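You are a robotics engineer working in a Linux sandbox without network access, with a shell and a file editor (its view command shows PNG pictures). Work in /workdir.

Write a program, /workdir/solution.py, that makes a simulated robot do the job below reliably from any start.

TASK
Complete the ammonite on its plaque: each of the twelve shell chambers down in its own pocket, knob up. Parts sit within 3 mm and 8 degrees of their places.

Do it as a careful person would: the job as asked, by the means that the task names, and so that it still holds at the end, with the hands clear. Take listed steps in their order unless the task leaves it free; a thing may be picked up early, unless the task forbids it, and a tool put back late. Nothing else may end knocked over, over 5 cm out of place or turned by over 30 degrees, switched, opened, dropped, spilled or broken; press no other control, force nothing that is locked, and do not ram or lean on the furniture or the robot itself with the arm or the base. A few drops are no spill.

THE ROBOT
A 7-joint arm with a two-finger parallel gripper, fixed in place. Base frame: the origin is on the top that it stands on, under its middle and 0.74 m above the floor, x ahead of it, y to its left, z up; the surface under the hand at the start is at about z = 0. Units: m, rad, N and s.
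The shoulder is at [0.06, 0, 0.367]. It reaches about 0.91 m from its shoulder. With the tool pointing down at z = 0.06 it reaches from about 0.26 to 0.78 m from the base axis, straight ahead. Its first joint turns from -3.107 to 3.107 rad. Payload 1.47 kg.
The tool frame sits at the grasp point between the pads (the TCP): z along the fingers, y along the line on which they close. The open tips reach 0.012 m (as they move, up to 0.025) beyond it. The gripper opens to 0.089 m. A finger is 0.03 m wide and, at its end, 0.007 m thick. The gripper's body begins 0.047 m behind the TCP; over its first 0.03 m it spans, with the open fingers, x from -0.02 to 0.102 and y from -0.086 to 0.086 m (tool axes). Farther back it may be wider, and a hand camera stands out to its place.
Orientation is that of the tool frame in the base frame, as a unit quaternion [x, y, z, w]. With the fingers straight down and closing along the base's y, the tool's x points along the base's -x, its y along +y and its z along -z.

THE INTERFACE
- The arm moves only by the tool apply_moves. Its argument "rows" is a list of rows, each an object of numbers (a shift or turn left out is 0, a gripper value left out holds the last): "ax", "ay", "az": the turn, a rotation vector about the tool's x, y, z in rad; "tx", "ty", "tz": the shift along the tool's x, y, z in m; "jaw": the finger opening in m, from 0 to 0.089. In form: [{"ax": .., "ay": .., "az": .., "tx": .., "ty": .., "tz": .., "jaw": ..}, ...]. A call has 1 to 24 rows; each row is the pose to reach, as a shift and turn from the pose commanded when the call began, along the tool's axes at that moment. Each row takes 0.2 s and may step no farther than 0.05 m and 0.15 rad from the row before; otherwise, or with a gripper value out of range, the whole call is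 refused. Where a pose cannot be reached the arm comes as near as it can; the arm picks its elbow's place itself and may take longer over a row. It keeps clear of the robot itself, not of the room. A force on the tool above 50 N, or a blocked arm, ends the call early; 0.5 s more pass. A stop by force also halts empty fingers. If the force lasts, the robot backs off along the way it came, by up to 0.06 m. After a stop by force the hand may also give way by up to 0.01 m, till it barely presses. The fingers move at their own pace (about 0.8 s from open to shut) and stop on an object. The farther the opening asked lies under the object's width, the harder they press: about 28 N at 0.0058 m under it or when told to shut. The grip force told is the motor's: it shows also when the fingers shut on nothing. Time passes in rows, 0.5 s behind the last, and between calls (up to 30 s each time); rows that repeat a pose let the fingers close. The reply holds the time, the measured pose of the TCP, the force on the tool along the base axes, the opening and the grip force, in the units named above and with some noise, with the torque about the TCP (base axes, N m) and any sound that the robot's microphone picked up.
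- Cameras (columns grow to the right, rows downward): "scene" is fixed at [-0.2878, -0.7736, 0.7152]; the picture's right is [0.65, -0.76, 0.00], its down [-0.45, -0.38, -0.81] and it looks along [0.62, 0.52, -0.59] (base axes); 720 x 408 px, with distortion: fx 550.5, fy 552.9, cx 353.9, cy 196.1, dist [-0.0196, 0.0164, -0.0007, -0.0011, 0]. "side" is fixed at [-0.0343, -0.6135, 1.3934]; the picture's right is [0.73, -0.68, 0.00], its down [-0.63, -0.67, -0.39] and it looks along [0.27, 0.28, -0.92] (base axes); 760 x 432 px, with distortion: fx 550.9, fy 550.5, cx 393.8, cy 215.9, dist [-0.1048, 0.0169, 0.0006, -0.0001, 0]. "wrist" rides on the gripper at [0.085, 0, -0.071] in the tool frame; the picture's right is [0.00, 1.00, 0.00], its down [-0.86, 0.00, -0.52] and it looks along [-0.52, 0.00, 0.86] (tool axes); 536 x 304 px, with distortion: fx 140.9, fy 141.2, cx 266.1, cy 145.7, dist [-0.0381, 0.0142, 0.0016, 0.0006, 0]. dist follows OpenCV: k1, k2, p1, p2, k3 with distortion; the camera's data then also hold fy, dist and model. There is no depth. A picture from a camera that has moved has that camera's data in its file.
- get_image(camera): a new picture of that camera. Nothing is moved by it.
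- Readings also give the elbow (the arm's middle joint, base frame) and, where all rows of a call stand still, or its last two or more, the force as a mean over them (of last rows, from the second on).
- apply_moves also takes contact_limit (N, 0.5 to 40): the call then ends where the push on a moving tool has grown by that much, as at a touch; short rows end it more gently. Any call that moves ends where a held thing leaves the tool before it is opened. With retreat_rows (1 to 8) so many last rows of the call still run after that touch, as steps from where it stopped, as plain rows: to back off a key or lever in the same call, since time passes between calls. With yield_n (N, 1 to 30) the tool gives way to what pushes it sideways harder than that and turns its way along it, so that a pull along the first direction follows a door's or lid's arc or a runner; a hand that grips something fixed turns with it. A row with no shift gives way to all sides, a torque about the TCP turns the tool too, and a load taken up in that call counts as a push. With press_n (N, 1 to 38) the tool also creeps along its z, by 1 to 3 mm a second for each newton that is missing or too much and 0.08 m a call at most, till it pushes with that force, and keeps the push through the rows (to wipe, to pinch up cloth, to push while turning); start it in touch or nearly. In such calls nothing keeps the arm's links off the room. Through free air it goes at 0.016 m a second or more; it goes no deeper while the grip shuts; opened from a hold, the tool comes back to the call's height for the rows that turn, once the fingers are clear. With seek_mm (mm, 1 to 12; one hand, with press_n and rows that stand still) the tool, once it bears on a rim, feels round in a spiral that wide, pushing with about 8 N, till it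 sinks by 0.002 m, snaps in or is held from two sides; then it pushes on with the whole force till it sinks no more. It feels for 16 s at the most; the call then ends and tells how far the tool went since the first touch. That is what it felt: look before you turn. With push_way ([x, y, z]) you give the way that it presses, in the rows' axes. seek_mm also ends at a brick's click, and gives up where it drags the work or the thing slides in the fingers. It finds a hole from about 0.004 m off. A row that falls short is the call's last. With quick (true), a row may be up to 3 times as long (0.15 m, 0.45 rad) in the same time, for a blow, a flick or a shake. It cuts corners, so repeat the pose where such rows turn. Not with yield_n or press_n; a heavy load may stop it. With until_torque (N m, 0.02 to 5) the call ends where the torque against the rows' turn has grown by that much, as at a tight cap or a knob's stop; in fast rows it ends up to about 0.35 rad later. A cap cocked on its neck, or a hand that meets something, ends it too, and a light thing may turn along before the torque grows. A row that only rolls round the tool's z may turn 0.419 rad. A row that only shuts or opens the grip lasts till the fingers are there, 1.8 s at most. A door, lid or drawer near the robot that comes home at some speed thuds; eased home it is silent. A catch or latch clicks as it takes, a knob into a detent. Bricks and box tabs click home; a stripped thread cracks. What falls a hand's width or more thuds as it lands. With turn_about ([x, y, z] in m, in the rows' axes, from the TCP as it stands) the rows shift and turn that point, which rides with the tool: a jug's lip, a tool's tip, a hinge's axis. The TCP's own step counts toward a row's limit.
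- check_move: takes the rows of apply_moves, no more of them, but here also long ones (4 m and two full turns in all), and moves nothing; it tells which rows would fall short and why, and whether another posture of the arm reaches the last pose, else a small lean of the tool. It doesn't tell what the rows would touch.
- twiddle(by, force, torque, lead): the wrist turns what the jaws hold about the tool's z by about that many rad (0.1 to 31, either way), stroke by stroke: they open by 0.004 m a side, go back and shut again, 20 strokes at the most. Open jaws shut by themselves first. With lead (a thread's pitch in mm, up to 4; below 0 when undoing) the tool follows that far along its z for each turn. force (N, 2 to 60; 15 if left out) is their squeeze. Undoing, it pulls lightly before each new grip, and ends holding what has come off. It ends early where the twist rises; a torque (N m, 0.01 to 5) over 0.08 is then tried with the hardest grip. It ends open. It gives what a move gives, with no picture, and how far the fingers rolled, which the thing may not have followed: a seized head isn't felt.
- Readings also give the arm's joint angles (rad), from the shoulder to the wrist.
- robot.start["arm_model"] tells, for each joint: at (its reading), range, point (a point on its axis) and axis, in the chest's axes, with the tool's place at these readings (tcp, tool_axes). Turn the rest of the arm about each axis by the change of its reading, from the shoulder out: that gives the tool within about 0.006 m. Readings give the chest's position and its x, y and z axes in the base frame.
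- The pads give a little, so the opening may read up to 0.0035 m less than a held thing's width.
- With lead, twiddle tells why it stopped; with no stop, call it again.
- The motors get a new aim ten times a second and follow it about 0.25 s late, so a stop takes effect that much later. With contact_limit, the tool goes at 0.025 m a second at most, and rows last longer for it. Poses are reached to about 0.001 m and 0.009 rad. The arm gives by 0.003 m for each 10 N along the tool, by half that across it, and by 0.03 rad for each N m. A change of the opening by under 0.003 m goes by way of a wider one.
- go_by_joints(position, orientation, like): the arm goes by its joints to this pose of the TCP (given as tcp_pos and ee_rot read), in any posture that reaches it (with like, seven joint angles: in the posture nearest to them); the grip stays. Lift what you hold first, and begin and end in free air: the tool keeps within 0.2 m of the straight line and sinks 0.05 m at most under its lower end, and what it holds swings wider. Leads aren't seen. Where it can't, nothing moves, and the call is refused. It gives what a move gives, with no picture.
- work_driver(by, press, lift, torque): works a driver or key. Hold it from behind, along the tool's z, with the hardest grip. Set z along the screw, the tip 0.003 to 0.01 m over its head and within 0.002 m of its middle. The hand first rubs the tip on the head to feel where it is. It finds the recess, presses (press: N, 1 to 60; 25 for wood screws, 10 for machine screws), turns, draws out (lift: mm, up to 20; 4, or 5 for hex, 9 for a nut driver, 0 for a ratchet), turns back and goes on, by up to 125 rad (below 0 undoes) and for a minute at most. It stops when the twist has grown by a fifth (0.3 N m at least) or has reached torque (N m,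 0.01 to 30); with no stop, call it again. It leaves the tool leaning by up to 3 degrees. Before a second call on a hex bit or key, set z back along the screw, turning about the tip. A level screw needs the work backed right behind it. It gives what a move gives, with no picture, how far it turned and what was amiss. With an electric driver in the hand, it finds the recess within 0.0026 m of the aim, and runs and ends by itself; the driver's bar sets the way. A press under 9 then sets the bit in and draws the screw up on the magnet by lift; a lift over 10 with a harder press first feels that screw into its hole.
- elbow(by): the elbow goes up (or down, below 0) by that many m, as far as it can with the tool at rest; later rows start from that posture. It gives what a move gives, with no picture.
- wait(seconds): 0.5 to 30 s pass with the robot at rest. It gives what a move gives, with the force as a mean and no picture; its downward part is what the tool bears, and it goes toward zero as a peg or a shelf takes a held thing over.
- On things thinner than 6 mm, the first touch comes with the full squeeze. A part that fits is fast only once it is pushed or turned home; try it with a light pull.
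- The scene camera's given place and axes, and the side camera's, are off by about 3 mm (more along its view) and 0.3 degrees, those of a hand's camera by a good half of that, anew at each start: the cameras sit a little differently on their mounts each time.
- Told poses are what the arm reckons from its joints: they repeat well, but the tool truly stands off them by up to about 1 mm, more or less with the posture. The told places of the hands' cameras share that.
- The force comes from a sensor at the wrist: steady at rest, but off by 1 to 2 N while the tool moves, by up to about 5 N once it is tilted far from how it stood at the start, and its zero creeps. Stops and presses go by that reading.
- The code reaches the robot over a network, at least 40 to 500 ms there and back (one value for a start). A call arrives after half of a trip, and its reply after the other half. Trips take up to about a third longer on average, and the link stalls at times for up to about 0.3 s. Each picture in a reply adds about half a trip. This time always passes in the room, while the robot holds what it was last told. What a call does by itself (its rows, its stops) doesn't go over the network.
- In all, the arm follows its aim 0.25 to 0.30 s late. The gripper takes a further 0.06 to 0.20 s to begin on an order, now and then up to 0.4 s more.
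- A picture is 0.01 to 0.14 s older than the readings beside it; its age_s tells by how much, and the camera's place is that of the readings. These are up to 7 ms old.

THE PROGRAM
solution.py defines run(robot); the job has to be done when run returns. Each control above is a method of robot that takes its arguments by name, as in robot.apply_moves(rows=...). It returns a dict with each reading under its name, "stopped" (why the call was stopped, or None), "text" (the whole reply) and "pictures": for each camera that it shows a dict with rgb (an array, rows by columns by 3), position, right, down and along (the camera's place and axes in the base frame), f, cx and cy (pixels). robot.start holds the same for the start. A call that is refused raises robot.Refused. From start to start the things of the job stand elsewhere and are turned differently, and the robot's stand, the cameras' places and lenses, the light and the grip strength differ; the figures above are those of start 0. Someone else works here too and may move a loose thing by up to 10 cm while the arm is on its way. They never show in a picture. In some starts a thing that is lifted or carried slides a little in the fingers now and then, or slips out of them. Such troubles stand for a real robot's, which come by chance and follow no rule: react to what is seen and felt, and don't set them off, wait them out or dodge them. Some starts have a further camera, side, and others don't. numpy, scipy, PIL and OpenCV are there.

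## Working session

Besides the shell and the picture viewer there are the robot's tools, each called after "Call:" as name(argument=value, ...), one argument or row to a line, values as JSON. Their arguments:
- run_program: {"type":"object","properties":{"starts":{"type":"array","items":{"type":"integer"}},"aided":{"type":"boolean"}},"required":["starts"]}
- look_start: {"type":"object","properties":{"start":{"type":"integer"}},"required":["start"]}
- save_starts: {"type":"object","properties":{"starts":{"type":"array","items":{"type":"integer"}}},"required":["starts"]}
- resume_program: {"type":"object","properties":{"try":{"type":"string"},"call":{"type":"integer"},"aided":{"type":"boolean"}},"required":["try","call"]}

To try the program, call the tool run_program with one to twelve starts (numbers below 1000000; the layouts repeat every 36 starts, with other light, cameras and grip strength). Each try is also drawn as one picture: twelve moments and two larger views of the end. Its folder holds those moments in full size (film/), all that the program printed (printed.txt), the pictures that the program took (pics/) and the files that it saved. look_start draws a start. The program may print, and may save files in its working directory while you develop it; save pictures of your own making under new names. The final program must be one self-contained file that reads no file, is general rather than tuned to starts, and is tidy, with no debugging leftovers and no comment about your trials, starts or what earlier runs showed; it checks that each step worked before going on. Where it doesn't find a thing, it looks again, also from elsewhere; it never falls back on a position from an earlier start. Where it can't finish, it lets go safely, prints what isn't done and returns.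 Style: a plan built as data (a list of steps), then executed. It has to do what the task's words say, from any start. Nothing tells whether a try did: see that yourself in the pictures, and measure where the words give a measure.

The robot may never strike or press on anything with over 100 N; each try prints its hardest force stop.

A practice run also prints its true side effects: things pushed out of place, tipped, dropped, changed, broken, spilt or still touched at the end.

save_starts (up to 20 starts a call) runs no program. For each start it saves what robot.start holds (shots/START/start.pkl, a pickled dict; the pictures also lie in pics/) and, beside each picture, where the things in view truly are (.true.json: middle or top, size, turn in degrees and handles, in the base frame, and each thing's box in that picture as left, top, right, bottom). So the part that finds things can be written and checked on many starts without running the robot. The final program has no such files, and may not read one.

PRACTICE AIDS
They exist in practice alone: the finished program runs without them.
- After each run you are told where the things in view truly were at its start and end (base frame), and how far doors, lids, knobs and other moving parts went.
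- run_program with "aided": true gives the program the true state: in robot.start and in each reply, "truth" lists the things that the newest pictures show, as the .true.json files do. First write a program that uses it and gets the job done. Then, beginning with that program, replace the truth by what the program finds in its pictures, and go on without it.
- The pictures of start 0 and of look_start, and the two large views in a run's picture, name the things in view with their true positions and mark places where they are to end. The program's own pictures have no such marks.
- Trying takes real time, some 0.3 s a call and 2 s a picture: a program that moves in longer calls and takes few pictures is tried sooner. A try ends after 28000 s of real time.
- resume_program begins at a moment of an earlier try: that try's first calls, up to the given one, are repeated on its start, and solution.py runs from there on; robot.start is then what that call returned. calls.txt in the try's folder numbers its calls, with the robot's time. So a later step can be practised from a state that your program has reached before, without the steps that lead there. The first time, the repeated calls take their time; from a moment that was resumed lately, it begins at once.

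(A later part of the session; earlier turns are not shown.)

```bash
cd /workdir; cat src/i_job.py
```

```text
# ---------------------------------------------------------------- the job

STATIONS = ((-0.11, 0.13), (-0.33, 0.13), (-0.33, -0.14), (-0.11, -0.17), (0.11, -0.17), (0.33, -0.15), (0.33, 0.13), (0.11, 0.13))
TOUCH = 4.0                                   # newtons at which a careful move ends
ATTEMPTS, TIME_LIMIT = 9, 6000
# Heights over the pocket's floor on the way in, closest where the chamber meets the rim.
WAY_IN = np.r_[np.linspace(0.0105, 0.006, 7), np.linspace(0.0047, -0.003, 7)]
# Shifts along the tool's x and y and turns, in steps of a pocket's play, with which a chamber is offered to its pocket.
OFFERS = (((0, 0, 0), (-1, 0, 0), (1, 0, 0), (0, 0, 1), (0, 0, -1), (0, 1, 0), (0, -1, 0)),
          ((0, 0, 0), (1, 1, 0), (-1, -1, 0), (1, -1, 0), (-1, 1, 0), (0, 0, 2), (0, 0, -2)))


def trace(*words): pass


def apart(place, other):
    return np.linalg.norm((place - other)[:2])


class Job:
    def __init__(self, robot):
        self.robot, self.arm, self.room = robot, Arm(robot), None
        self.surveys = []       # (target, view) of each wide look so far
        self.bare = []          # places where a close look found nothing
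        self.grip = None        # on the chamber taken last
        self.checked = False    # whether the shell was looked over since

    def mind_time(self):
        if self.arm.reading["clock"] > TIME_LIMIT:
            raise Trouble("it has taken too long")

    # ------------------------------------------------------------ finding things

    def find_plaque(self):
        arm = self.arm
        views = [arm.view_of(picture) if camera == "wrist" else View(picture)
                 for camera, picture in self.robot.start["pictures"].items()]
        for _ in range(4):
            likeness, plaque = max(map(spot_plaque, views), key=lambda match: match[0])
            if likeness > 0.4:
                self.room = Room(plaque)
                return self.measure_plaque()
            arm.line(nudged(arm.tool, np.r_[np.zeros(5), np.sign(np.pi - arm.stance()[5]) * 2.0]))
            views = [arm.look("scene"), arm.look()]
        raise Trouble("the plaque is not in sight")

    def measure_plaque(self):
        arm, room, views = self.arm, self.room, []
        for _ in range(7):
            view = arm.look_at(room, at_height(room.plaque[:3, 3], RIM_TOP), 0.15, (0.085,), views[-2:])
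            if view is None:
                break
            views.append(view)
            if len(views) >= 3:
                likeness, rough = spot_plaque(view)
                plaque, mount, score = calibrate(rough if likeness > 0.4 else room.plaque, views[-3:], room.seated)
                trace('plaque', likeness, score, plaque[:3, 3] * 1000, difference(mount, CAMERA_IN_TOOL) * 1000)
                if score > 0.65:
                    room.plaque, arm.mount, room.pale = plaque, mount, pale_colour(plaque, views[-3:])
                    if np.linalg.norm(plaque[:3, 3] - room.board[:3, 3]) < 0.025:
                        room.board = plaque
                    return
        raise Trouble("the plaque's pockets do not show clearly")

    def inspect(self, place):
        """Looks closely at a place, from more sides while in doubt, and notes the chamber that lies there."""
        room, views, found = self.room, [], []
        target = at_height(place, SIGHT_HEIGHT + room.ground(place) / 2)
        indices = set(range(COUNT)) - set(room.chambers if room.from_shell(place) < 0.03 else room.seated)
        for ahead in (0.025, 0.07, 0.04, 0.02, 0.07):
            view = self.arm.look_at(room, target, 0.132, (ahead,), views)
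            views += [view] if view else []
            if view and len(views) > 1:
                found = recognise(room, views[-4:], target, indices)
                trace(' inspect', place[:2], len(views), [(one.index, round(one.merit, 2), round(np.degrees(tilt_of(one.fit.pose)))) for one in found[:3]])
                if beyond_doubt(found) or max([one.merit for one in found] + [0.05 * len(views)]) < 0.2 + 0.05 * len(views):
                    break
        found = [one for one in found if one.merit > (0.7 if one.index in room.loose else 0.45)]
        if found:
            room.loose[found[0].index] = resting(room, found[0].index, found[0].fit.pose)[0]
            trace(' found', found[0].index, room.loose[found[0].index][:3, 3] * 1000, round(np.degrees(yaw_of(found[0].fit.pose))), round(np.degrees(tilt_of(found[0].fit.pose))))
        else:
            self.bare.append(place)

    def survey(self, targets):
        """Wide views of some targets, each from a side that was not used for it lately."""
        first = len(self.surveys)
        for target in at_height(targets, SIGHT_HEIGHT):
            earlier = [view for other, view in self.surveys if np.allclose(other, target)][-2:]
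            view = self.arm.look_at(self.room, target, 0.22, (0.07,), earlier)
            self.surveys += [(target, view)] if view else []
        return [view for _, view in self.surveys[first:]]

    def unclaimed(self, place):
        return all(apart(place, pose[:3, 3]) > CHAMBERS[index].radius + 0.003 for index, pose in self.room.loose.items())

    def spots(self, views, middle, span):
        """Places off the shell and within a span of a middle where something shows: the plain ones, and a few faint ones."""
        spots = [(salience * 0.6 ** sum(apart(place, bare) < 0.02 for bare in self.bare), place)
                 for salience, place in spot_things(views, self.room) if apart(place, middle) < span and self.unclaimed(place)]
        spots.sort(key=lambda spot: -spot[0])
        trace(' spots', [(round(float(a), 2), (1000 * b[:2]).astype(int).tolist()) for a, b in spots[:16]])
        plain = sum(salience > 0.2 for salience, _ in spots)
        return [place for _, place in spots[:plain]], [place for _, place in spots[plain:plain + 4]]

    def tour(self, places, wanted):
        """Some places, the likeliest first, but the nearest of those while many chambers are wanted."""
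        while places:
            likeliest = places[:max(len(wanted - set(self.room.loose)) - 3, 1)]
            place = places.pop(int(np.argmin([apart(place, self.arm.tool[:3, 3]) for place in likeliest])))
            if self.unclaimed(place):
                yield place

    def leads_on_shell(self, views, wanted, middle, span):
        """Places on the shell where some views seem to show a wanted chamber."""
        room, faint = self.room, []
        grid = floor_grid(room.plaque, (0.12, 0.12), 0.04, RIM_TOP).reshape(-1, 3)
        for place in sorted(grid[room.from_shell(grid) < 0.025], key=lambda place: apart(place, middle)):
            for one in recognise(room, views, place, wanted - set(room.loose))[:1] if apart(place, middle) < span else ():
                trace('  shell', place[:2], round(one.merit, 2), one.fit.pose[:2, 3])
                if one.merit > 0.45:
                    yield carry(one.fit.pose, THICKNESS * UP)
                else:
                    faint.append(one)
        for one in sorted(faint, key=lambda one: -one.merit)[:3]:
            yield carry(one.fit.pose, THICKNESS * UP)

    def leads_on_table(self, wanted):
        views = self.survey(carry(self.room.board, at_height(STATIONS, 0)))
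        for places in self.spots(views, self.room.board[:3, 3], np.inf):
            yield from self.tour(places, wanted)

    def leads(self, wanted, near):
        """Places to look at for some chambers: about a given place first, if there is one, then everywhere."""
        middle = self.room.plaque[:3, 3]
        if near is not None:
            yield near
            views = self.survey([near] * 3)
            plain, faint = self.spots(views, near, 0.2)
            yield from self.tour(plain, wanted)
            yield from self.leads_on_shell(views, wanted, near, 0.11)
            yield from self.tour(faint[:2], wanted)
        yield from self.leads_on_table(wanted)
        yield from self.leads_on_shell(self.survey([middle] * 3), wanted, middle, np.inf)

    def search(self, wanted, leads):
        """Inspects places till some chambers are all known."""
        for place in leads:
            self.mind_time()
            self.inspect(place)
            if wanted <= set(self.room.loose):
                return
        raise Trouble(f"there is no sign of chambers {sorted(index + 1 for index in wanted - set(self.room.loose))}")

    def find_chambers(self):
        self.search(set(range(COUNT)), self.leads_on_table(set(range(COUNT))))

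    def shows_seated(self, index, view):
        """Whether a view shows a chamber's knob standing where it does when the chamber is down in its pocket."""
        seat = self.room.seat(index)
        fit = fit_pose(Knob(index), seat, [view], [0.001, 0.001, 0.0005, 0.001, 0.001, 0.001], (3, 2, 1.5, 1.5))
        trace(' knob', index, round(fit.score, 2), fit.counts, difference(fit.pose, seat)[:3] * 1000)
        return fit.counts[0] >= 8 and fit.score > 0.55 and np.linalg.norm(difference(fit.pose, seat)[:3]) < 0.002

    def confirm_seated(self, index, views):
        """Checks a chamber's seat in some views and, failing those, from up to three other sides."""
        if any(self.shows_seated(index, view) for view in views):
            return True
        views = []
        for ahead in (0.035, 0.02, 0.05):
            view = self.arm.look_at(self.room, at_height(self.room.seat(index)[:3, 3], RIM_TOP), 0.13, (ahead,), views)
            views += [view] if view else []
            if view and self.shows_seated(index, view):
                return True
        return False

    # ------------------------------------------------------------ handling a chamber

    def approach(self, index, tried):
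        """Brings the open hand over a loose chamber and returns the grip that it is ready for."""
        arm, room = self.arm, self.room

        def go(grip):
            tool = room.loose[index] @ inverse(grip.held)
            hover = backed_off(room, tool[None], hand_balls(grip.bite.opening))[0]
            return (grip.direct or len(resting_places(room, grip))) and arm.travel(room, hover, grip.bite.opening, then=[tool])

        grip = arm.first_of(room, best_grips(room, index, arm.stance()[5], tried)[:40], go)
        if grip is None:
            raise Trouble("the hand cannot get at it")
        trace('GRIP', index, 'direct' if grip.direct else 'bite %.1f' % grip.bite.cost, grip.held[:3, 2], grip.held[:3, 3] * 1000, arm.stance())
        return grip

    def take(self, grip):
        """From just over a chamber, makes sure that it is still there, grips it and lifts it; says whether."""
        arm, room, chamber = self.arm, self.room, CHAMBERS[grip.index]
        pose, flat = resting(room, grip.index, room.loose[grip.index])
        views = [arm.look()]
        doubt = [0.003, 0.003, 0.0002, 0.003, 0.003, 0.15] if flat else [0.001] * 3 + [0.03] * 3
        fit = fit_pose(chamber, pose, views, doubt, (4, 3, 2, 2, 1.5, 1.5))
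        paint, _ = body_shares(chamber, fit.pose, views, room.pale)
        trace(' before grip', round(fit.score, 2), fit.counts, round(paint, 2), difference(fit.pose, pose) * 1000)
        if fit.score < (0.22 if paint > 0.5 else 0.4) or np.linalg.norm(carry(fit.pose - pose, chamber.corners), axis=1).max() > 0.006:
            return False
        if flat:
            fit = fit_pose(chamber, fit.pose, views, [*doubt[:5], 0.00025 / chamber.radius], (1.5, 1.5), expected=pose)
        hover, tool = arm.tool, fit.pose @ inverse(grip.held)
        arm.line(tool @ pose_of([0, 0, -0.012]), step=0.005, then=[tool @ pose_of([0, 0, z]) for z in (-0.008, -0.005, -0.002, 0)],
                 contact_limit=TOUCH)
        if np.linalg.norm(difference(tool, arm.tool)[:3]) < 0.004:
            arm.set_jaw(0)
            trace(' gripped', arm.jaw, grip.bite.width, arm.reading['wrist_force'], difference(arm.tool, tool) * 1000)
            if KNOB_RADIUS < arm.jaw < (3 * KNOB_RADIUS if grip.direct else grip.bite.opening - 0.005):
                held = inverse(arm.tool) @ fit.pose
                self.grip = replace(grip, held=centred(held) if grip.direct else held)
                arm.carrying, self.checked = True, False
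                arm.line(backed_off(room, arm.tool[None], self.grip.load)[0], step=0.012)
                return True
            arm.set_jaw(grip.bite.opening)
        arm.line(hover)
        return False

    def let_go(self, jaw):
        self.arm.set_jaw(jaw)
        self.arm.line(self.arm.tool @ pose_of([0, 0, -0.025]), step=0.009)
        self.arm.rise(self.room.top + 0.012)

    def put_aside(self):
        """Sets the held chamber down on the board, upright if the grip allows, or else where it came from."""
        arm, room, grip = self.arm, self.room, self.grip

        def go(tool):
            if not arm.travel(room, raised(tool, room.top + 0.008 - carry(tool, grip.load[:, :3])[:, 2].min()), load=grip.load, then=[tool]):
                return False
            lowest = max(0.0015 - room.clearance(tool[None], hand_balls(grip.bite.opening), but=grip.index)[0], -0.005)
            trace(' aside', arm.stance(), round(np.degrees(tilt_of(tool @ grip.held))), lowest * 1000)
            arm.line(raised(tool, 0.013), step=0.005, then=[raised(tool, z) for z in np.linspace(0.012, lowest, 13)], contact_limit=TOUCH)
            trace(' down', difference(arm.tool, tool) * 1000, arm.reading['wrist_force'])
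            if difference(arm.tool, tool)[2] < 0.0115:
                return True
            arm.rise(room.top + 0.004, grip.load)
            return False

        places = resting_places(room, grip)
        if arm.first_of(room, [*places[varied(places, 30)], room.loose[grip.index] @ inverse(grip.held)], go, grip.load) is None:
            raise Trouble("there is no place to put it down")
        room.loose[grip.index] = arm.tool @ grip.held
        self.let_go(grip.bite.opening)

    def check_grip(self, view, doubted):
        """Measures anew how the chamber sits in the fingers, and notes that if it has slid or the old figures are doubted."""
        chamber, held, views = CHAMBERS[self.grip.index], self.grip.held, [view.from_tool()]
        firm = fit_pose(chamber, held, views, [0.0003] * 3 + [0.003, 0.003, 0.01], (2, 1.5, 1.5))
        guesses = [raised(held, z) @ pose_of(turn=spin * UP) for z in (0.0015, 0.0045, 0.0075) for spin in (-0.08, 0, 0.08)]
        slid = max((fit_pose(chamber, guess, views, [0.0003, 0.0003, 0.0015, 0.003, 0.01, 0.06], (3, 2, 2, 1.5, 1.5))
                    for guess in guesses), key=lambda fit: fit.score)
        trace(' in hand', round(firm.score, 2), round(slid.score, 2), difference(slid.pose, held) * 1000)
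        if slid.score > firm.score + (-0.1 if doubted else 0.08):
            self.grip.held = slid.pose

    def find_pocket(self, view):
        """The held chamber's seat as one view shows it; None if the plaque is not where it was."""
        room, grip, mask = self.room, self.grip, view.free().copy()
        for index, pose in [(grip.index, view.tool @ grip.held)] + [(index, room.seat(index)) for index in room.seated]:
            cv2.fillConvexPoly(mask, cv2.convexHull(view.project(carry(pose, CHAMBERS[index].corners)).astype(np.int32)), 0)
        fit = fit_pose(Shell(room.seated), room.plaque, [view], [0.002, 0.002, 0.001, 0.003, 0.003, 0.005],
                       (4, 3, 2, 1.5, 1.5), [cv2.erode(mask, disc(3))])
        seat = fit.pose @ CHAMBERS[grip.index].seat
        trace(' pocket', round(fit.score, 2), fit.counts, difference(seat, room.seat(grip.index)) * 1000)
        return seat if fit.score > 0.35 else None

    def insert(self):
        """Carries the held chamber to its pocket and feels it in; says whether it got down into the pocket."""
        arm, room, grip = self.arm, self.room, self.grip
        for offers in OFFERS:
            tool = room.seat(grip.index) @ inverse(grip.held)
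            if not arm.travel(room, raised(tool, room.top + 0.006 - POCKET_FLOOR), load=grip.load, then=[tool]):
                return False
            view = arm.look()
            self.check_grip(view, doubted=offers is not OFFERS[0])
            seat = self.find_pocket(view)
            if seat is None or pocket_costs(room, grip.index, grip.held[None])[0] == np.inf:
                return False
            sag = 0
            for x, y, turn in offers:
                shift = 0.0007 * np.r_[x * tool[:3, 0] + y * tool[:3, 1], 0, 0, turn / CHAMBERS[grip.index].radius]
                aim = raised(nudged(seat, shift), sag) @ inverse(grip.held)
                arm.line(raised(aim, WAY_IN[0] + 0.001), step=0.005, then=[raised(aim, z) for z in WAY_IN], contact_limit=TOUCH)
                height = difference(arm.tool, aim)[2]
                trace(' probe', (x, y, turn), difference(arm.tool, aim) * 1000, arm.reading['wrist_force'])
                if height < 0.0045:
                    return True
                if height > 0.0165 - sag:
                    break
                sag += max(height - 0.0075, 0)
            arm.rise(room.top + 0.003, grip.load)
        return False

    def carry_home(self, grip):
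        """One attempt to bring a loose chamber nearer to its seat; returns where it should be afterwards."""
        arm, room = self.arm, self.room
        try:
            if self.take(grip):
                if grip.direct and self.insert():
                    self.let_go(LOOSENED)
                    return room.seat(grip.index)[:3, 3]
                self.put_aside()
                if grip.direct:
                    self.measure_plaque()
            return carry(room.loose[grip.index], THICKNESS * UP)
        except Slipped:
            place = arm.moment_ago() + arm.tool[:3, :3] @ self.grip.held[:3, 3]
            trace('SLIPPED', arm.tool[:3, 3] * 1000, place * 1000)
            arm.rise(room.top + 0.03)
            return place

    def set_chamber(self, index, near=None):
        """Works on a chamber till it is seen to be in its seat."""
        arm, room, tried = self.arm, self.room, []
        seat = lambda: room.seat(index)[:3, 3]
        while True:
            self.mind_time()
            if index not in room.loose:
                self.search({index}, self.leads({index}, near))
                if np.linalg.norm(room.loose[index][:3, 3] - seat()) < 0.003 and self.confirm_seated(index, []):
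                    break
            if len(tried) == ATTEMPTS:
                raise Trouble("it would not go in")
            tried.append(self.approach(index, tried))
            near = self.carry_home(tried[-1])
            unmoved = apart(near, room.loose.pop(index)[:3, 3]) < 0.012
            if apart(near, seat()) < 0.01 and self.confirm_seated(index, [arm.look()]):
                break
            if unmoved and len(tried) % 4 == 0:
                self.bare.append(near)
                near = None
        room.loose.pop(index, None)
        room.seated.add(index)

    def check_shell(self):
        """Looks the shell over; a chamber that is not in its seat is set again."""
        if self.checked:
            return
        room, views = self.room, []
        for _ in range(2):
            view = self.arm.look_at(room, at_height(room.plaque[:3, 3], RIM_TOP), 0.16, (0.04,), views)
            views += [view] if view else []
        astray = [index for index in sorted(room.seated) if not self.confirm_seated(index, views)]
        room.seated -= set(astray)
        self.checked = True
        for index in astray:
            self.attempt(f"set chamber {index + 1} again", Job.set_chamber, index, room.seat(index)[:3, 3])

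    def finish_up(self):
        """Goes back to the chambers that are still loose."""
        for index in sorted(set(range(COUNT)) - self.room.seated):
            self.attempt(f"set chamber {index + 1} after all", Job.set_chamber, index)

    def stand_back(self):
        radius, bearing, _, _, _, twist = self.arm.stance()
        self.arm.rise(self.room.top + 0.012)
        self.arm.stand_off(self.room, [radius, bearing, 0.22, 0, 0, twist])

    def free_hand(self):
        """Puts a held chamber aside or, failing that, down where the hand is."""
        arm = self.arm
        with contextlib.suppress(Trouble, self.robot.Refused):
            self.put_aside()
        with contextlib.suppress(Trouble, self.robot.Refused):
            if arm.carrying:
                arm.line(raised(arm.tool, -arm.tool[2, 3]), step=0.003, contact_limit=TOUCH)
                self.let_go(self.grip.bite.opening)
        self.room.loose.pop(self.grip.index, None)

    def attempt(self, name, step, *arguments):
        """Does one step; if it fails, says why and leaves the hand empty."""
        try:
            step(self, *arguments)
        except (Trouble, self.robot.Refused) as trouble:
            print(f"Could not {name}: {trouble}.")
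            trace('TROUBLE', name, trouble)
            if self.arm.carrying:
                self.free_hand()


PLAN = [
    ("find the plaque", Job.find_plaque),
    ("find the chambers", Job.find_chambers),
    *[(f"set chamber {index + 1}", Job.set_chamber, index) for index in range(COUNT)],
    *[("finish up", Job.finish_up), ("check the shell", Job.check_shell)] * 3,
    ("stand back", Job.stand_back),
]


def run(robot):
    job = Job(robot)
    for step in PLAN:
        job.attempt(*step)
        if job.room is None:
            break
    missing = [index + 1 for index in range(COUNT) if job.room is None or index not in job.room.seated]
    print(f"Not done: chambers {missing} are not in their pockets." if missing else "All twelve chambers are in their pockets.")
```

```bash
cd /workdir; cat src/e_room.py
```

```text
# ---------------------------------------------------------------- keeping clear

FIRST_AXIS = np.array([0.06, 0.0, 0.0])
SHOULDER = np.array([0.06, 0.0, 0.367])
OPEN = 0.089
OVER_KNOBS = POCKET_FLOOR + KNOB_TOP + 0.005
PLATE = ((0.0, 0.04, 0.085), (0.138, 0.172, 0.015))
POSTS = (((0.0, 0.0), 0.11, 0.07), ((0.06, 0.0), 0.065, 0.45), ((-0.10, 0.17), 0.045, 2.0))     # place, radius, height
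BACK_WALL = ((0.0, 0.87, 0.0), (2.0, 0.5, 0.33))


def hand_balls(jaw):
    """The hand as balls in the tool's frame: x, y, z and radius."""
    tip, inner = tip_reach(jaw), jaw / 2
    finger = [(inner, tip), (inner + FINGER_THICKNESS, tip), (inner, tip - 0.012), (inner + FINGER_THICKNESS, tip - 0.01),
              (inner + 0.012, tip - 0.016), (inner + 0.012, tip - 0.03)]
    balls = [(x, side * y, z, 0) for x in np.linspace(-1, 1, 5) * FINGER_HALF_WIDTH for y, z in finger for side in (1, -1)]
    for side in (1, -1):
        balls += [(0, side * (inner + 0.012), -0.03, 0.018), (0, side * (inner + 0.025), -0.055, 0.024),
                  (0, side * 0.03, -0.07, 0.03), (0, side * 0.025, -0.12, 0.042)]
    balls += [(0.092, 0, -0.082, 0.025), (0.06, 0, -0.11, 0.02), (-0.045, 0, -0.095, 0.032),
              (0, 0, -0.19, 0.055), (0, 0, -0.26, 0.06)]
    return np.array(balls)


def cylinder_distance(points, radius, bottom, top):
    radial = np.stack([np.hypot(points[..., 0], points[..., 1]), points[..., 2]], -1)
    return box_distance(radial, (0, (bottom + top) / 2), (radius, (top - bottom) / 2))


class Room:
    """Where things are, as far as is known."""

    def __init__(self, plaque):
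        self.board = self.plaque = plaque
        self.pale = np.ones(3)
        self.loose = {}         # chamber's index: pose
        self.seated = set()

    def seat(self, index):
        return self.plaque @ CHAMBERS[index].seat

    @property
    def chambers(self):
        return {**self.loose, **{index: self.seat(index) for index in self.seated}}

    @property
    def top(self):
        """A height that no chamber reaches."""
        return max([OVER_KNOBS] + [carry(pose, CHAMBERS[index].corners)[:, 2].max() + 0.004 for index, pose in self.loose.items()])

    def ground(self, points):
        """The height of the shell, slate, board or table under points."""
        local, on_board = carry(inverse(self.plaque), points), box_distance(carry(inverse(self.board), points), *BOARD) < 0
        return np.select([rim_distance(local) < 0, box_distance(local, *SLATE) < 0, on_board],
                         [RIM_TOP, SLATE_TOP, BOARD_TOP], 0.0)

    def from_shell(self, points):
        return rim_distance(carry(inverse(self.plaque), points))

    def headroom(self, points):
        """How far points are from the table, the board and the plaque."""
        local = carry(inverse(self.plaque), points)
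        shell = box_distance(np.stack([rim_distance(local), local[..., 2]], -1), (-1, 0), (1, RIM_TOP))
        return np.min([box_distance(carry(inverse(self.board), points), (*BOARD[0], 0), (*BOARD[1], BOARD_TOP)),
                       box_distance(local, (*SLATE[0], 0), (*SLATE[1], SLATE_TOP)), shell, local[..., 2]], axis=0)

    def clearance(self, tools, balls, but=None, aloft=False):
        """For each pose of a stack, the least gap between balls that ride on the tool and the room.

        Aloft, the balls have to stay above all chambers; else they may pass between them.
        """
        points = carry(tools, balls[:, :3])
        gaps = [points[..., 2] - self.top if aloft else self.headroom(points), box_distance(points, *PLATE) - 0.003,
                box_distance(carry(inverse(self.board), points), *BACK_WALL)]
        gaps += [cylinder_distance(points - at_height(place, 0), radius, 0, top) for place, radius, top in POSTS]
        for index, pose in () if aloft else self.chambers.items():
            if index != but and np.linalg.norm(tools[:, :3, 3] - pose[:3, 3], axis=1).min(initial=1) < 0.25:
                own = carry(inverse(pose), points)
                gaps.append(cylinder_distance(own, KNOB_RADIUS + 0.001, 0, KNOB_TOP))
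                if index in self.loose:
                    gaps.append(cylinder_distance(own, CHAMBERS[index].radius, 0, THICKNESS))
        return (np.min(gaps, axis=0) - balls[:, 3]).min(1)


# ---------------------------------------------------------------- moving the arm

POINTING_DOWN = np.diag([-1.0, 1.0, -1.0])
ROW_SHIFT, ROW_TURN, CALL_ROWS = 0.042, 0.138, 24
NO_LOAD = np.zeros((0, 4))


def polar(tools, twist_near=np.pi):
    """A stack of tool poses as seen from the first joint: radius, bearing, height, lean (two figures) and twist."""
    offset = tools[:, :3, 3] - FIRST_AXIS
    bearing = np.arctan2(offset[:, 1], offset[:, 0])
    turn = Rotation.from_rotvec(-bearing[:, None] * UP) * Rotation.from_matrix(tools[:, :3, :3] @ POINTING_DOWN)
    back = turn.apply(UP)
    lean = unit(np.cross(UP, back)) * np.arccos(np.clip(back[:, 2:], -1, 1))
    twist = (Rotation.from_rotvec(-lean) * turn).as_rotvec()[:, 2]
    return np.c_[np.hypot(*offset.T[:2]), bearing, offset[:, 2], lean[:, :2], twist_near + wrap(twist - twist_near)]


def from_polar(figures):
    radius, bearing, height, _, _, twist = figures.T
    turn = (Rotation.from_rotvec(bearing[:, None] * UP) * Rotation.from_rotvec(at_height(figures[:, 3:5], 0))
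            * Rotation.from_rotvec(twist[:, None] * UP))
    return stack_of(FIRST_AXIS + radius[:, None] * heading(bearing) + height[:, None] * UP, turn.as_matrix() @ POINTING_DOWN)


def wrist_of(tools):
    """Where the wrist is for a stack of tool poses, from the shoulder."""
    fingers = tools[:, :3, 2]
    flange = tools[:, :3, 3] - 0.247 * fingers
    across = unit(np.cross(UP, flange - FIRST_AXIS))
    return flange - 0.076 * unit(np.cross(fingers, across)) - SHOULDER


def cramping(tools):
    """How tightly the arm is folded for a stack of tool poses: 0 with room to spare, 1 at its limit."""
    return np.maximum(0.21 - np.linalg.norm(wrist_of(tools), axis=1), 0) / 0.06


def within_reach(tools):
    """A quick guess at which poses of a stack the arm can take."""
    figures, wrist = polar(tools), wrist_of(tools)
    outward = (wrist * heading(figures[:, 1])).sum(1)
    return ((cramping(tools) < 1) & (np.linalg.norm(wrist, axis=1) < 0.635) & (outward > 0.12)
            & (np.abs(figures[:, 5] - np.pi) < np.pi - 0.3))


def sweep(stations):
    """Poses through polar stations, each within a row's step of the one before."""
    figures = []
    for start, end in zip(stations, stations[1:]):
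        change = np.abs(end - start)
        shift = np.linalg.norm([change[0], change[1] * max(start[0], end[0]), change[2]])
        turn = np.hypot(*change[3:5]) + change[1] + change[5]
        if max(shift, turn) > 1e-4:
            figures.append(np.linspace(start, end, 1 + int(np.ceil(max(shift / ROW_SHIFT, turn / ROW_TURN))))[1:])
    return from_polar(np.concatenate(figures or [stations[-1:]]))


def find_route(room, balls, start, end):
    """Poses between two sets of polar figures, high enough to pass over the things; None if there is no way."""
    for height, (near, far) in itertools.product((0, 0.12, 0.16, 0.22), ((0, 1), (0.28, 0.48), (0.35, 0.42))):
        high = np.maximum([start, end], [0, -9, height, -9, -9, -9])
        wide = np.c_[np.clip(high[:, 0], near, far), high[:, 1:]]
        poses = sweep([start, high[0], *wide, high[1], end])
        slack = min(0, room.clearance(from_polar(start[None]), balls, aloft=True)[0])
        swung = cramping(poses) * (np.abs(polar(poses)[:, 5] - [[start[5]], [end[5]]]).min(0) > 0.3)
        if room.clearance(poses, balls, aloft=True).min() >= slack and swung.max() < 0.3:
            return poses
    return None


class Trouble(Exception):
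    """A step did not work out."""


class Slipped(Trouble):
    """The chamber has left the fingers."""


class Arm:
    """The robot, with its latest readings."""

    def __init__(self, robot):
        self.robot, self.mount, self.carrying = robot, CAMERA_IN_TOOL, False
        self.note(robot.start)
        self.trail = self.tool[None, :3, 3]     # the places that the latest move was to pass

    def note(self, reading):
        self.reading = reading
        self.tool = pose_of(reading["tcp_pos"], Rotation.from_quat(reading["ee_rot"]).as_matrix())
        self.jaw = reading["gripper_width"]
        if self.carrying and self.jaw < KNOB_RADIUS:
            self.carrying = False
            raise Slipped("it slipped out of the fingers")

    def stance(self):
        """The tool's polar figures, with the twist that the wrist really has."""
        joints = self.reading["joint angles"]
        return polar(self.tool[None], np.pi - joints[6] - joints[4] * np.cos(joints[5]))[0]

    def moment_ago(self):
        """Where the tool was about a row and a half before it stopped."""
        row = np.linalg.norm(self.trail - self.tool[:3, 3], axis=1).argmin()
        return self.tool[:3, 3] + self.trail[[max(row - 2, 0), max(row - 1, 0)]].mean(0) - self.trail[row]

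    def rows(self, poses, jaw=None):
        """Poses as rows from where the tool stands; their turns count on past half a turn."""
        rows, last = [], np.zeros(3)
        for step in inverse(self.tool) @ np.asarray(poses):
            turn = Rotation.from_matrix(step[:3, :3]).as_rotvec()
            last = min((turn, turn - 2 * np.pi * unit(turn)), key=lambda option: np.linalg.norm(option - last))
            rows.append(dict(zip(("tx", "ty", "tz", "ax", "ay", "az"), [*step[:3, 3].tolist(), *last.tolist()])))
        return rows if jaw is None else [{**row, "jaw": float(jaw)} for row in rows]

    def can_follow(self, poses, then=()):
        every = -(-len(poses) // (CALL_ROWS - len(then)))
        try:
            return "every row is in reach" in self.robot.check_move(rows=self.rows([*poses[::-every][::-1], *then]))["text"]
        except self.robot.Refused:
            return False

    def follow(self, poses, jaw=None, **options):
        """Moves through poses and says whether the tool got to the last one."""
        for first in range(0, len(poses), CALL_ROWS):
            part = poses[first:first + CALL_ROWS]
            self.trail = np.array([*self.trail[-2:], *np.array(part)[:, :3, 3]])
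            self.note(self.robot.apply_moves(rows=self.rows(part, jaw), **options))
            miss = difference(part[-1], self.tool)
            if self.reading["stopped"] or np.linalg.norm(miss[:3]) > 0.008 or np.linalg.norm(miss[3:]) > 0.025:
                return False
        return True

    def line(self, goal, step=0.02, then=(), **options):
        """Moves straight to a goal and on through some further poses."""
        change = difference(goal, self.tool)
        count = 1 + int(max(np.linalg.norm(change[:3]) / step, np.linalg.norm(change[3:]) / 0.08))
        return self.follow([nudged(self.tool, change * (row + 1) / count) for row in range(count)] + list(then), **options)

    def set_jaw(self, jaw):
        self.carrying = False
        self.follow([self.tool] * 2, jaw)

    def rise(self, height, load=NO_LOAD):
        """Moves straight up till the hand and its load are above a height."""
        balls = np.r_[hand_balls(self.jaw), load]
        lack = height - (carry(self.tool, balls[:, :3])[:, 2] - balls[:, 3]).min()
        if lack > 0.001:
            self.line(raised(self.tool, lack), step=0.012)

    def view_of(self, picture):
        """A hand camera's picture as a view; its axes tell the tool's turn more finely than the readings do."""
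        self.tool = pose_of(self.tool[:3, 3], camera_pose(picture)[:3, :3] @ CAMERA_IN_TOOL[:3, :3].T)
        return View(picture, self.tool, self.jaw, self.mount)

    def look(self, camera="wrist"):
        picture = self.robot.get_image(camera=camera)["pictures"][camera]
        return self.view_of(picture) if camera == "wrist" else View(picture)

    def go_by_joints(self, pose, like):
        """Goes to a pose in a posture like some joint angles; says whether the robot took the order."""
        try:
            self.note(self.robot.go_by_joints(position=pose[:3, 3].tolist(), like=list(map(float, like)),
                                              orientation=Rotation.from_matrix(pose[:3, :3]).as_quat().tolist()))
        except self.robot.Refused:
            return False
        return True

    def reset(self, room, load=NO_LOAD):
        """Rises to where there is room to swing, and takes the arm's plainest posture there."""
        _, bearing, _, _, _, twist = self.stance()
        for turn in (0, 0.3, -0.3, 0.6, -0.6, 1, -1):
            end = np.array([0.38, bearing + turn, 0.3, 0, 0, twist])
            roomy = room.clearance(from_polar(end[None]), np.array([[0, 0, 0, 0.22]]), aloft=True)[0] > 0
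            if roomy and self.route(room, end, load=load):
                self.go_by_joints(from_polar(np.r_[end[:5], np.pi][None])[0], [end[1], -0.1, 0, 2.3, 0, 0.8, 0])
                trace(' reset', np.array(self.reading["joint angles"]))
                return

    def unwind(self, room, load=NO_LOAD):
        """Turns a flipped wrist back, and swings the elbow back over the hand where there is room to spare."""
        if abs(self.reading["joint angles"][4]) > 1.3 and np.hypot(*self.stance()[3:5]) < 0.4:
            self.reset(room, load)
        for _ in range(4):
            radius, _, _, *lean, _ = self.stance()
            joints = np.array(self.reading["joint angles"])
            roomy = room.clearance(self.tool[None], np.r_[hand_balls(self.jaw), load], aloft=True)[0] > 0.008
            if abs(joints[2]) < 0.3 or not (roomy and 0.26 < radius < 0.62 and np.hypot(*lean) < 0.4):
                return
            joints[[0, 2]] += np.clip(joints[2], -0.6, 0.6) * np.array([1, -1])
            if not self.go_by_joints(self.tool, joints):
                return

    def route(self, room, end, jaw=None, load=NO_LOAD, then=()):
        """Goes to polar figures by a clear route, if there is one from which some further poses are in reach; says whether."""
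        poses = find_route(room, np.r_[hand_balls(self.jaw), hand_balls(jaw or self.jaw), load], self.stance(), end)
        return poses is not None and self.can_follow(poses, then) and self.follow([*poses, poses[-1]], jaw)

    def stand_off(self, room, toward, load=NO_LOAD):
        """Takes an easy posture over the table, at the bearing and twist of some polar figures."""
        radius, bearing, height, _, _, twist = toward
        end = np.array([np.clip(radius, 0.33, 0.55), bearing, max(height, 0.14), 0, 0, np.clip(twist, 0.4, 2 * np.pi - 0.4)])
        if self.route(room, end, load=load):
            self.unwind(room, load)

    def travel(self, room, goal, jaw=None, load=NO_LOAD, then=()):
        """Goes to a pose as route does, but by way of an easy posture where the arm has to fold tightly."""
        end = polar(goal[None])[0]
        askew = abs(end[5] - self.stance()[5]) > 0.6 or abs(self.reading["joint angles"][2]) > 0.4
        if askew and cramping(np.array([goal, *then])).max() > 0.3:
            self.stand_off(room, end, load)
        start = self.tool
        if self.route(room, end, jaw, load, then):
            return True
        if start is not self.tool:
            self.stand_off(room, self.stance(), load)
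        return False

    def first_of(self, room, options, go, load=NO_LOAD):
        """The first of some options that the arm can go to, if need be from its plainest posture; None if there is none."""
        self.unwind(room, load)
        chosen = next(filter(go, options), None)
        if chosen is None and len(options):
            self.reset(room, load)
            chosen = next(filter(go, options), None)
        return chosen

    def look_at(self, room, target, depth, aheads, unlike=()):
        """A view of a target from the handiest free place that differs from some earlier views; None if there is none."""
        _, bearing, *_ = polar(pose_of(target)[None])[0]
        options = np.array(list(itertools.product((0, 0.3, 0.6, 0.85, -0.35), np.radians(np.arange(25, 340, 15)),
                                                  aheads, (1, 1.2, 1.45))))
        lean, twist, ahead, scale = options.T
        zero = np.zeros(len(options))
        tools = from_polar(np.c_[zero, zero + bearing, zero, zero, lean, twist])
        sight = np.einsum("nij,nj->ni", tools[:, :3, :3], np.c_[-ahead, zero, zero + depth] * scale[:, None])
        tools[:, :3, 3] = target - sight - tools[:, :3, :3] @ CAMERA_IN_TOOL[:3, 3]
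        good = within_reach(tools) & (room.clearance(tools, hand_balls(OPEN), aloft=True) > 0.004)
        good &= ~behind_robot(target - sight, target)
        for view in unlike:
            good &= (np.linalg.norm(unit(sight) - unit(target - view.eye), axis=1) > 0.38) | (
                np.linalg.norm(tools[:, :3, 0] - view.tool[:3, 0], axis=1) > 1.2)
        cost = 4 * np.abs(lean) + 2 * cramping(tools) + 5 * (scale - 1) + 0.3 * np.abs(polar(tools)[:, 5] - self.stance()[5]) + ahead
        chosen = self.first_of(room, tools[good][np.argsort(cost[good])][:36:3], lambda tool: self.travel(room, tool, OPEN))
        return None if chosen is None else self.look()


def behind_robot(eyes, targets, margin=0.008):
    """Whether the robot's base is in the line of sight."""
    rays = (eyes - targets) / np.maximum((eyes - targets)[..., 2:], 0.01)
    points = np.array([targets + rays * np.minimum(height - targets[..., 2:], (eyes - targets)[..., 2:])
                       for height in (0.02, 0.07, 0.1, 0.15, 0.2, 0.27)])
    gaps = [box_distance(points, *PLATE)]
    gaps += [cylinder_distance(points - at_height(place, 0), radius, 0, top) for place, radius, top in POSTS]
    return np.min(gaps, axis=(0, 1)) < margin
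```

```bash
cd /workdir; cat src/f_spots.py src/g_search.py
```

```text
# ---------------------------------------------------------------- spotting loose things

TABLE_HALF, TABLE_CELL = (0.54, 0.36), 0.0025
SIGHT_HEIGHT = 0.018


def oddness(view, room, grid):
    """How much each cell of a grid stands out in a view, and how well the view shows it.

    A chamber has edges in all directions, unlike wood grain and borders, and most are warmer in colour than the ground.
    """
    slopes = view.slopes(view.light)
    xx, yy, xy = (cv2.GaussianBlur(part, (0, 0), 3) for part in slopes * view.free(4) / (slopes[0] + slopes[1] + 16))
    pixels = view.project(grid)
    light = cv2.GaussianBlur(view.sample(pixels), (0, 0), 1)
    warmth = np.float32(np.log(light / room.pale * room.pale[1] + DARK / 4) @ [1, -0.6, -0.4])
    warmth = cv2.morphologyEx(cv2.morphologyEx(warmth, cv2.MORPH_TOPHAT, np.ones((33, 33))), cv2.MORPH_OPEN, disc(5))
    odd = view.sample(pixels, xx + yy - np.hypot(xx - yy, 2 * xy)) + 0.3 * np.clip(warmth - 0.2, 0, 0.6)

    seen = view.shows(pixels, view.free(7)) & (room.from_shell(grid) > 0.016)
    seen &= box_distance(carry(inverse(room.board), grid), *BACK_WALL) > 0.02
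    seen &= cv2.resize(np.uint8(behind_robot(view.eye, grid[::3, ::3], 0.02)), seen.shape[::-1]) == 0
    lit = view.grains[-1] / view.grain(cv2.GaussianBlur(np.log(light + DARK), (0, 0), 8) @ COLOUR_AXES[:, 0])
    return odd, seen * lit * (view.eye[2] / np.linalg.norm(grid - view.eye, axis=-1)) ** 4


def spot_things(views, room):
    """Places off the shell where something seems to lie, each with its salience."""
    if not views:
        return []
    grid = floor_grid(room.board, TABLE_HALF, TABLE_CELL, 0)
    grid[..., 2] = cv2.GaussianBlur(room.ground(grid), (0, 0), 4) + 0.012
    odd, weight = np.array([oddness(view, room, grid) for view in views]).swapaxes(0, 1)
    fused = cv2.GaussianBlur(np.float32((odd * weight).sum(0) / (weight.sum(0) + 0.015)), (0, 0), 2.5)
    salience = cv2.morphologyEx(fused, cv2.MORPH_TOPHAT, disc(41))
    peaks = (salience == cv2.dilate(salience, disc(23))) & (salience > 0.08)
    places = grid[peaks]
    for _ in range(3):
        for place in places:
            pull = salience ** 2 * (np.linalg.norm(grid - place, axis=-1) < 0.03)
            place[:] = np.tensordot(pull, grid, 2) / pull.sum()
    return list(zip(salience[peaks], places))


# ---------------------------------------------------------------- telling which chamber lies how

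SEARCH_CELL, SEARCH_HALF, BINS = 0.0015, 56, 8
SEARCH_LEVELS = np.arange(0, 0.075, 0.003)
EVERY_TILT = np.arange(0.75, np.pi, 0.29)
# Orange, cream, brown and yellow, each from glaring to rich, as log(red / green) and log(green / blue) against the pale.
PAINTS = np.array([[(1.2, 0.3), (1.4, 2.0)], [(-0.05, -0.3), (0.08, 0.3)], [(0.5, 0.05), (1.0, 0.75)], [(0.42, 1.1), (0.5, 2.4)]])


def paint_likeness(light, pale):
    """How like each of the four paints some light is, along a new first axis."""
    hue = np.minimum(-np.diff(np.log(np.maximum(light / pale * pale[1], 0) + DARK / 4), axis=-1), [1.4, 2.4]) * [1, 0.4]
    likeness = []
    for start, end in PAINTS * [1, 0.4]:
        share = np.clip((hue - start) @ (end - start) / np.sum((end - start) ** 2), 0, 1)
        likeness.append(np.exp(-0.5 * np.sum((hue - start - share[..., None] * (end - start)) ** 2, axis=-1) / 0.17 ** 2))
    return np.float32(likeness)


def mark_known(view, room):
    """Marks where a view shows edges of the shell and of known chambers, so that they don't pass for another one."""
    view.known[:] = 0
    models = [(Shell(room.seated, 0.002), room.plaque)] + [(CHAMBERS[index], pose) for index, pose in room.chambers.items()]
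    for edges in [find_edges(view, view.free(), model, pose, 2) for model, pose in models]:
        for pixel in view.project(edges.points[edges.agreement() > 0.4]):
            cv2.circle(view.known, np.round(8 * pixel).astype(int).tolist(), 10, 1, -1, shift=3)


def body_shares(chamber, pose, views, pale):
    """How much of a chamber's body shows its paint, and how much of it shows known edges that it ought to hide."""
    shares = []
    for view in views:
        points = chamber.core[~chamber.behind_knob(chamber.core, carry(inverse(pose), view.eye))]
        pixels = view.project(carry(pose, points))
        pixels = pixels[view.shows(pixels, view.free())]
        if len(pixels):
            paint = paint_likeness(view.sample(pixels[None], cv2.blur(view.light, (2, 2))), pale)[chamber.index % 4]
            shares.append([paint.mean(), view.shows(pixels, view.known).mean()])
    paint, shining_through = np.array(shares or [[0, 0]]).T
    return (paint.max() + paint.mean()) / 2, shining_through.mean()


def evidence(view, place, pale):
    """What a view bears out about a place, as [level, kind, row, column]: edges of each direction, then each paint."""
    grid = floor_grid(pose_of(at_height(place, 0)), (SEARCH_HALF * SEARCH_CELL,) * 2, SEARCH_CELL, 0)
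    free = view.free(3)
    volume = []
    for height in SEARCH_LEVELS:
        pixels = view.project(at_height(grid, height))
        light = view.sample(pixels)
        xx, yy, xy = view.slopes(light)
        across = np.arctan2(2 * xy, xx - yy) - 2 * np.pi * np.arange(BINS)[:, None, None] / BINS
        known = view.shows(pixels, view.known)
        support = np.r_[(xx + yy) / (xx + yy + 2.5 ** 2) * np.cos(across) * np.where(known, 0.3, 1),
                        np.where(known, -1, paint_likeness(cv2.blur(light, (3, 3)), pale))]
        support = np.where(view.shows(pixels, free), support, 0.15)
        volume.append([cv2.GaussianBlur(np.float32(layer), (0, 0), 0.7) for layer in support])
    return np.array(volume)


def attitudes(chamber, tilts):
    """Turns in which a chamber may lie: tilted by the given angles or, for None, fallen on a side."""
    if tilts is None:
        hull = ConvexHull(chamber.corners).equations[:, :3]
        ups = -hull[np.abs(hull[:, 2]) < 0.9]
        ups = ups[~np.triu(ups @ ups.T > np.cos(0.2), 1).any(0)]
    else:
        ways = [heading(np.linspace(0, 2 * np.pi, 1 + int(22 * np.sin(tilt)), endpoint=False)) for tilt in tilts]
        ups = np.concatenate([np.cos(tilt) * UP + np.sin(tilt) * way for tilt, way in zip(tilts, ways)])
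    leans = Rotation.from_rotvec(unit(np.cross(ups, UP)) * np.arccos(ups[:, 2:])).as_matrix()
    yaws = np.linspace(0, 2 * np.pi, int(max(chamber.radius, 0.022) * 2 * np.pi / 0.004), endpoint=False)
    return (Rotation.from_rotvec(yaws[:, None] * UP).as_matrix()[:, None] @ leans).reshape(-1, 3, 3)


def likely_poses(chamber, turns, floors, about, shift, place, views, volumes):
    """The few poses, on one of some floors and within shift cells of a point, that the views bear out best, with their merits."""
    centre = turns @ [0, 0, THICKNESS * 0.7]
    sunk = (chamber.corners @ turns[:, 2].T).min(0)
    poses = np.concatenate([stack_of(at_height(about - centre, 0) + (floor - sunk)[:, None] * UP, turns) for floor in floors])
    side, merits = 2 * shift + 1, []
    for part in np.array_split(poses, 1 + len(poses) // 2000):
        core = carry(part, chamber.core[::4])
        totals, counts = np.zeros((len(part), side, side), np.float32), np.zeros(len(part))
        for view, volume in zip(views, volumes):
            points, tangents, seen = chamber.edges(np.einsum("nij,ni->nj", part[:, :3, :3], view.eye - part[:, :3, 3]))
            points, tangents = carry(part, points), tangents @ part[:, :3, :3].transpose(0, 2, 1)
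            across = np.cross(tangents, view.eye - points)
            kinds = np.round(np.arctan2(across[..., 1], across[..., 0]) * BINS / np.pi).astype(int) % BINS
            kinds = np.c_[kinds, np.full(core.shape[:2], BINS + chamber.index % 4)]
            points, seen = np.concatenate([points, core], axis=1), np.c_[seen, np.ones(core.shape[:2], bool)]
            levels = np.clip(np.round(points[..., 2] / SEARCH_LEVELS[1]), 0, len(SEARCH_LEVELS) - 1).astype(int)
            cells = np.round((points[..., :2] - place[:2]) / SEARCH_CELL).astype(int) + SEARCH_HALF - shift
            cells = np.clip(cells, 0, 2 * (SEARCH_HALF - shift))
            windows = np.lib.stride_tricks.sliding_window_view(volume, (side, side), axis=(2, 3))
            for number, mask in enumerate(seen):
                totals[number] += windows[levels[number, mask], kinds[number, mask], *cells[number, mask].T[::-1]].sum(0)
            counts += seen.sum(1)
        best = totals.reshape(len(part), -1).argmax(1)
        merits.extend(totals.max((1, 2)) / (counts + 20))
        part[:, :2, 3] += (np.c_[best % side, best // side] - shift) * SEARCH_CELL
    chosen = []
    for number in np.argsort(merits)[:-200:-1]:
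        if len(chosen) < 6 and all(np.linalg.norm(difference(poses[number], other)[3:]) > 0.4 for _, other in chosen):
            chosen.append((merits[number], poses[number]))
    return chosen


@dataclass
class Sighting:
    merit: float
    index: int
    fit: Fit


def rest_gap(room, index, pose):
    """How far a chamber hovers over its support; on the shell, with its pockets and knobs, there is no telling."""
    return 0.0 if room.from_shell(pose[:3, 3]) < CHAMBERS[index].radius else room.headroom(carry(pose, CHAMBERS[index].skin)).min()


def sighting(room, index, pose, views, reaches=(4, 3, 3, 2, 2, 1.5, 1.5)):
    """Fits a chamber to some views from a rough pose and rates the match."""
    fit = fit_pose(CHAMBERS[index], pose, views, [0.004] * 3 + [0.2] * 3, reaches)
    paint, shining_through = body_shares(CHAMBERS[index], fit.pose, views, room.pale)
    afloat = max(abs(rest_gap(room, index, fit.pose)) - 0.003, 0)
    borrowed = any(np.linalg.norm(carry(fit.pose - other, KNOB_MIDDLE)) < 1.5 * KNOB_RADIUS for other in room.chambers.values())
    edges = min(fit.score, 1.2 * fit.weakest) * min(sorted(fit.counts)[-2] / 40, 1)
    merit = edges * (0.6 + 0.4 * min(paint / 0.6, 1)) * (1 - shining_through) / (1 + borrowed)
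    return Sighting(merit - min(20 * afloat, 0.15), index, fit)


def beyond_doubt(found):
    """Whether the best of some sightings is good and well ahead of all that would be handled differently."""
    if not found:
        return False
    best = found[0]
    axes = slice(0, 3) if tilt_of(best.fit.pose) < 0.1 else slice(2, 3)
    rivals = [one.merit for one in found if one.index != best.index
              or np.abs(one.fit.pose - best.fit.pose)[:3, axes].max() > 0.25
              or np.linalg.norm((one.fit.pose - best.fit.pose)[:3, 3]) > 0.005]
    return best.merit > max(rivals + [0.45]) + 0.1


def resting(room, index, pose):
    """A fitted pose, corrected so that the chamber rests on what lies under it; and whether it lies flat."""
    ground = room.ground(pose[:3, 3])
    if tilt_of(pose) < 0.1 and abs(pose[2, 3] - ground) < 0.004 and ground < SLATE_TOP:
        middle = carry(pose, [0, 0, THICKNESS])
        return pose_of(at_height(middle, ground), yaw_of(pose) * UP), True
    return raised(pose, np.clip(-rest_gap(room, index, pose), -0.001, 0.002)), False


def best_lit(views, place):
    """Up to three views that show a place, leaving out those in which it lies in the arm's shadow if two others remain."""
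    patch = floor_grid(pose_of(place), (0.02, 0.02), 0.002, 0)
    rated = sorted(((np.median(view.sample(view.project(patch))), view) for view in views if view.overlooks(place)), key=lambda pair: -pair[0])
    return [view for rank, (light, view) in enumerate(rated[:3]) if rank < 2 or light > 0.35 * rated[1][0]]


def recognise(room, views, place, indices, thorough=False):
    """Sightings of some chambers at a place, the best first. A thorough search tries a doubtful one in every attitude."""
    views = best_lit(views, place)
    if len(views) < 2:
        return []
    for view in views:
        mark_known(view, room)
    volumes = [evidence(view, place, room.pale) for view in views]
    near = slice(SEARCH_HALF - 24, SEARCH_HALF + 25)
    paints = np.max([volume[4:16:3, BINS:, near, near] for volume in volumes], axis=0)
    indices = [index for index in indices if max(cv2.blur(layer, (5, 5)).max() for layer in paints[:, index % 4]) > 0.5]
    floors = np.unique(room.ground(place + 0.03 * heading(np.arange(8) * np.pi / 4)))
    floors = np.r_[floors, POCKET_FLOOR + 0.002, RIM_TOP + 0.005] if RIM_TOP in floors else floors
    found, about, shift = [], place, 16
    for tilts in ((0,), (0.23, 0.48), None, EVERY_TILT):
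        if tilts is EVERY_TILT:
            if not (thorough and found and 0.22 < found[0].merit < 0.7):
                break
            indices, about, shift = [found[0].index], carry(found[0].fit.pose, 0.7 * THICKNESS * UP), 6
        guesses = [(merit, index, pose) for index in indices for merit, pose in
                   likely_poses(CHAMBERS[index], attitudes(CHAMBERS[index], tilts), floors, about, shift, place, views, volumes)]
        found += [sighting(room, index, pose, views) for _, index, pose in sorted(guesses, key=lambda guess: -guess[0])[:10]]
        found.sort(key=lambda one: -one.merit)
        if beyond_doubt(found) and found[0].merit > 0.7:
            break
    return found
```

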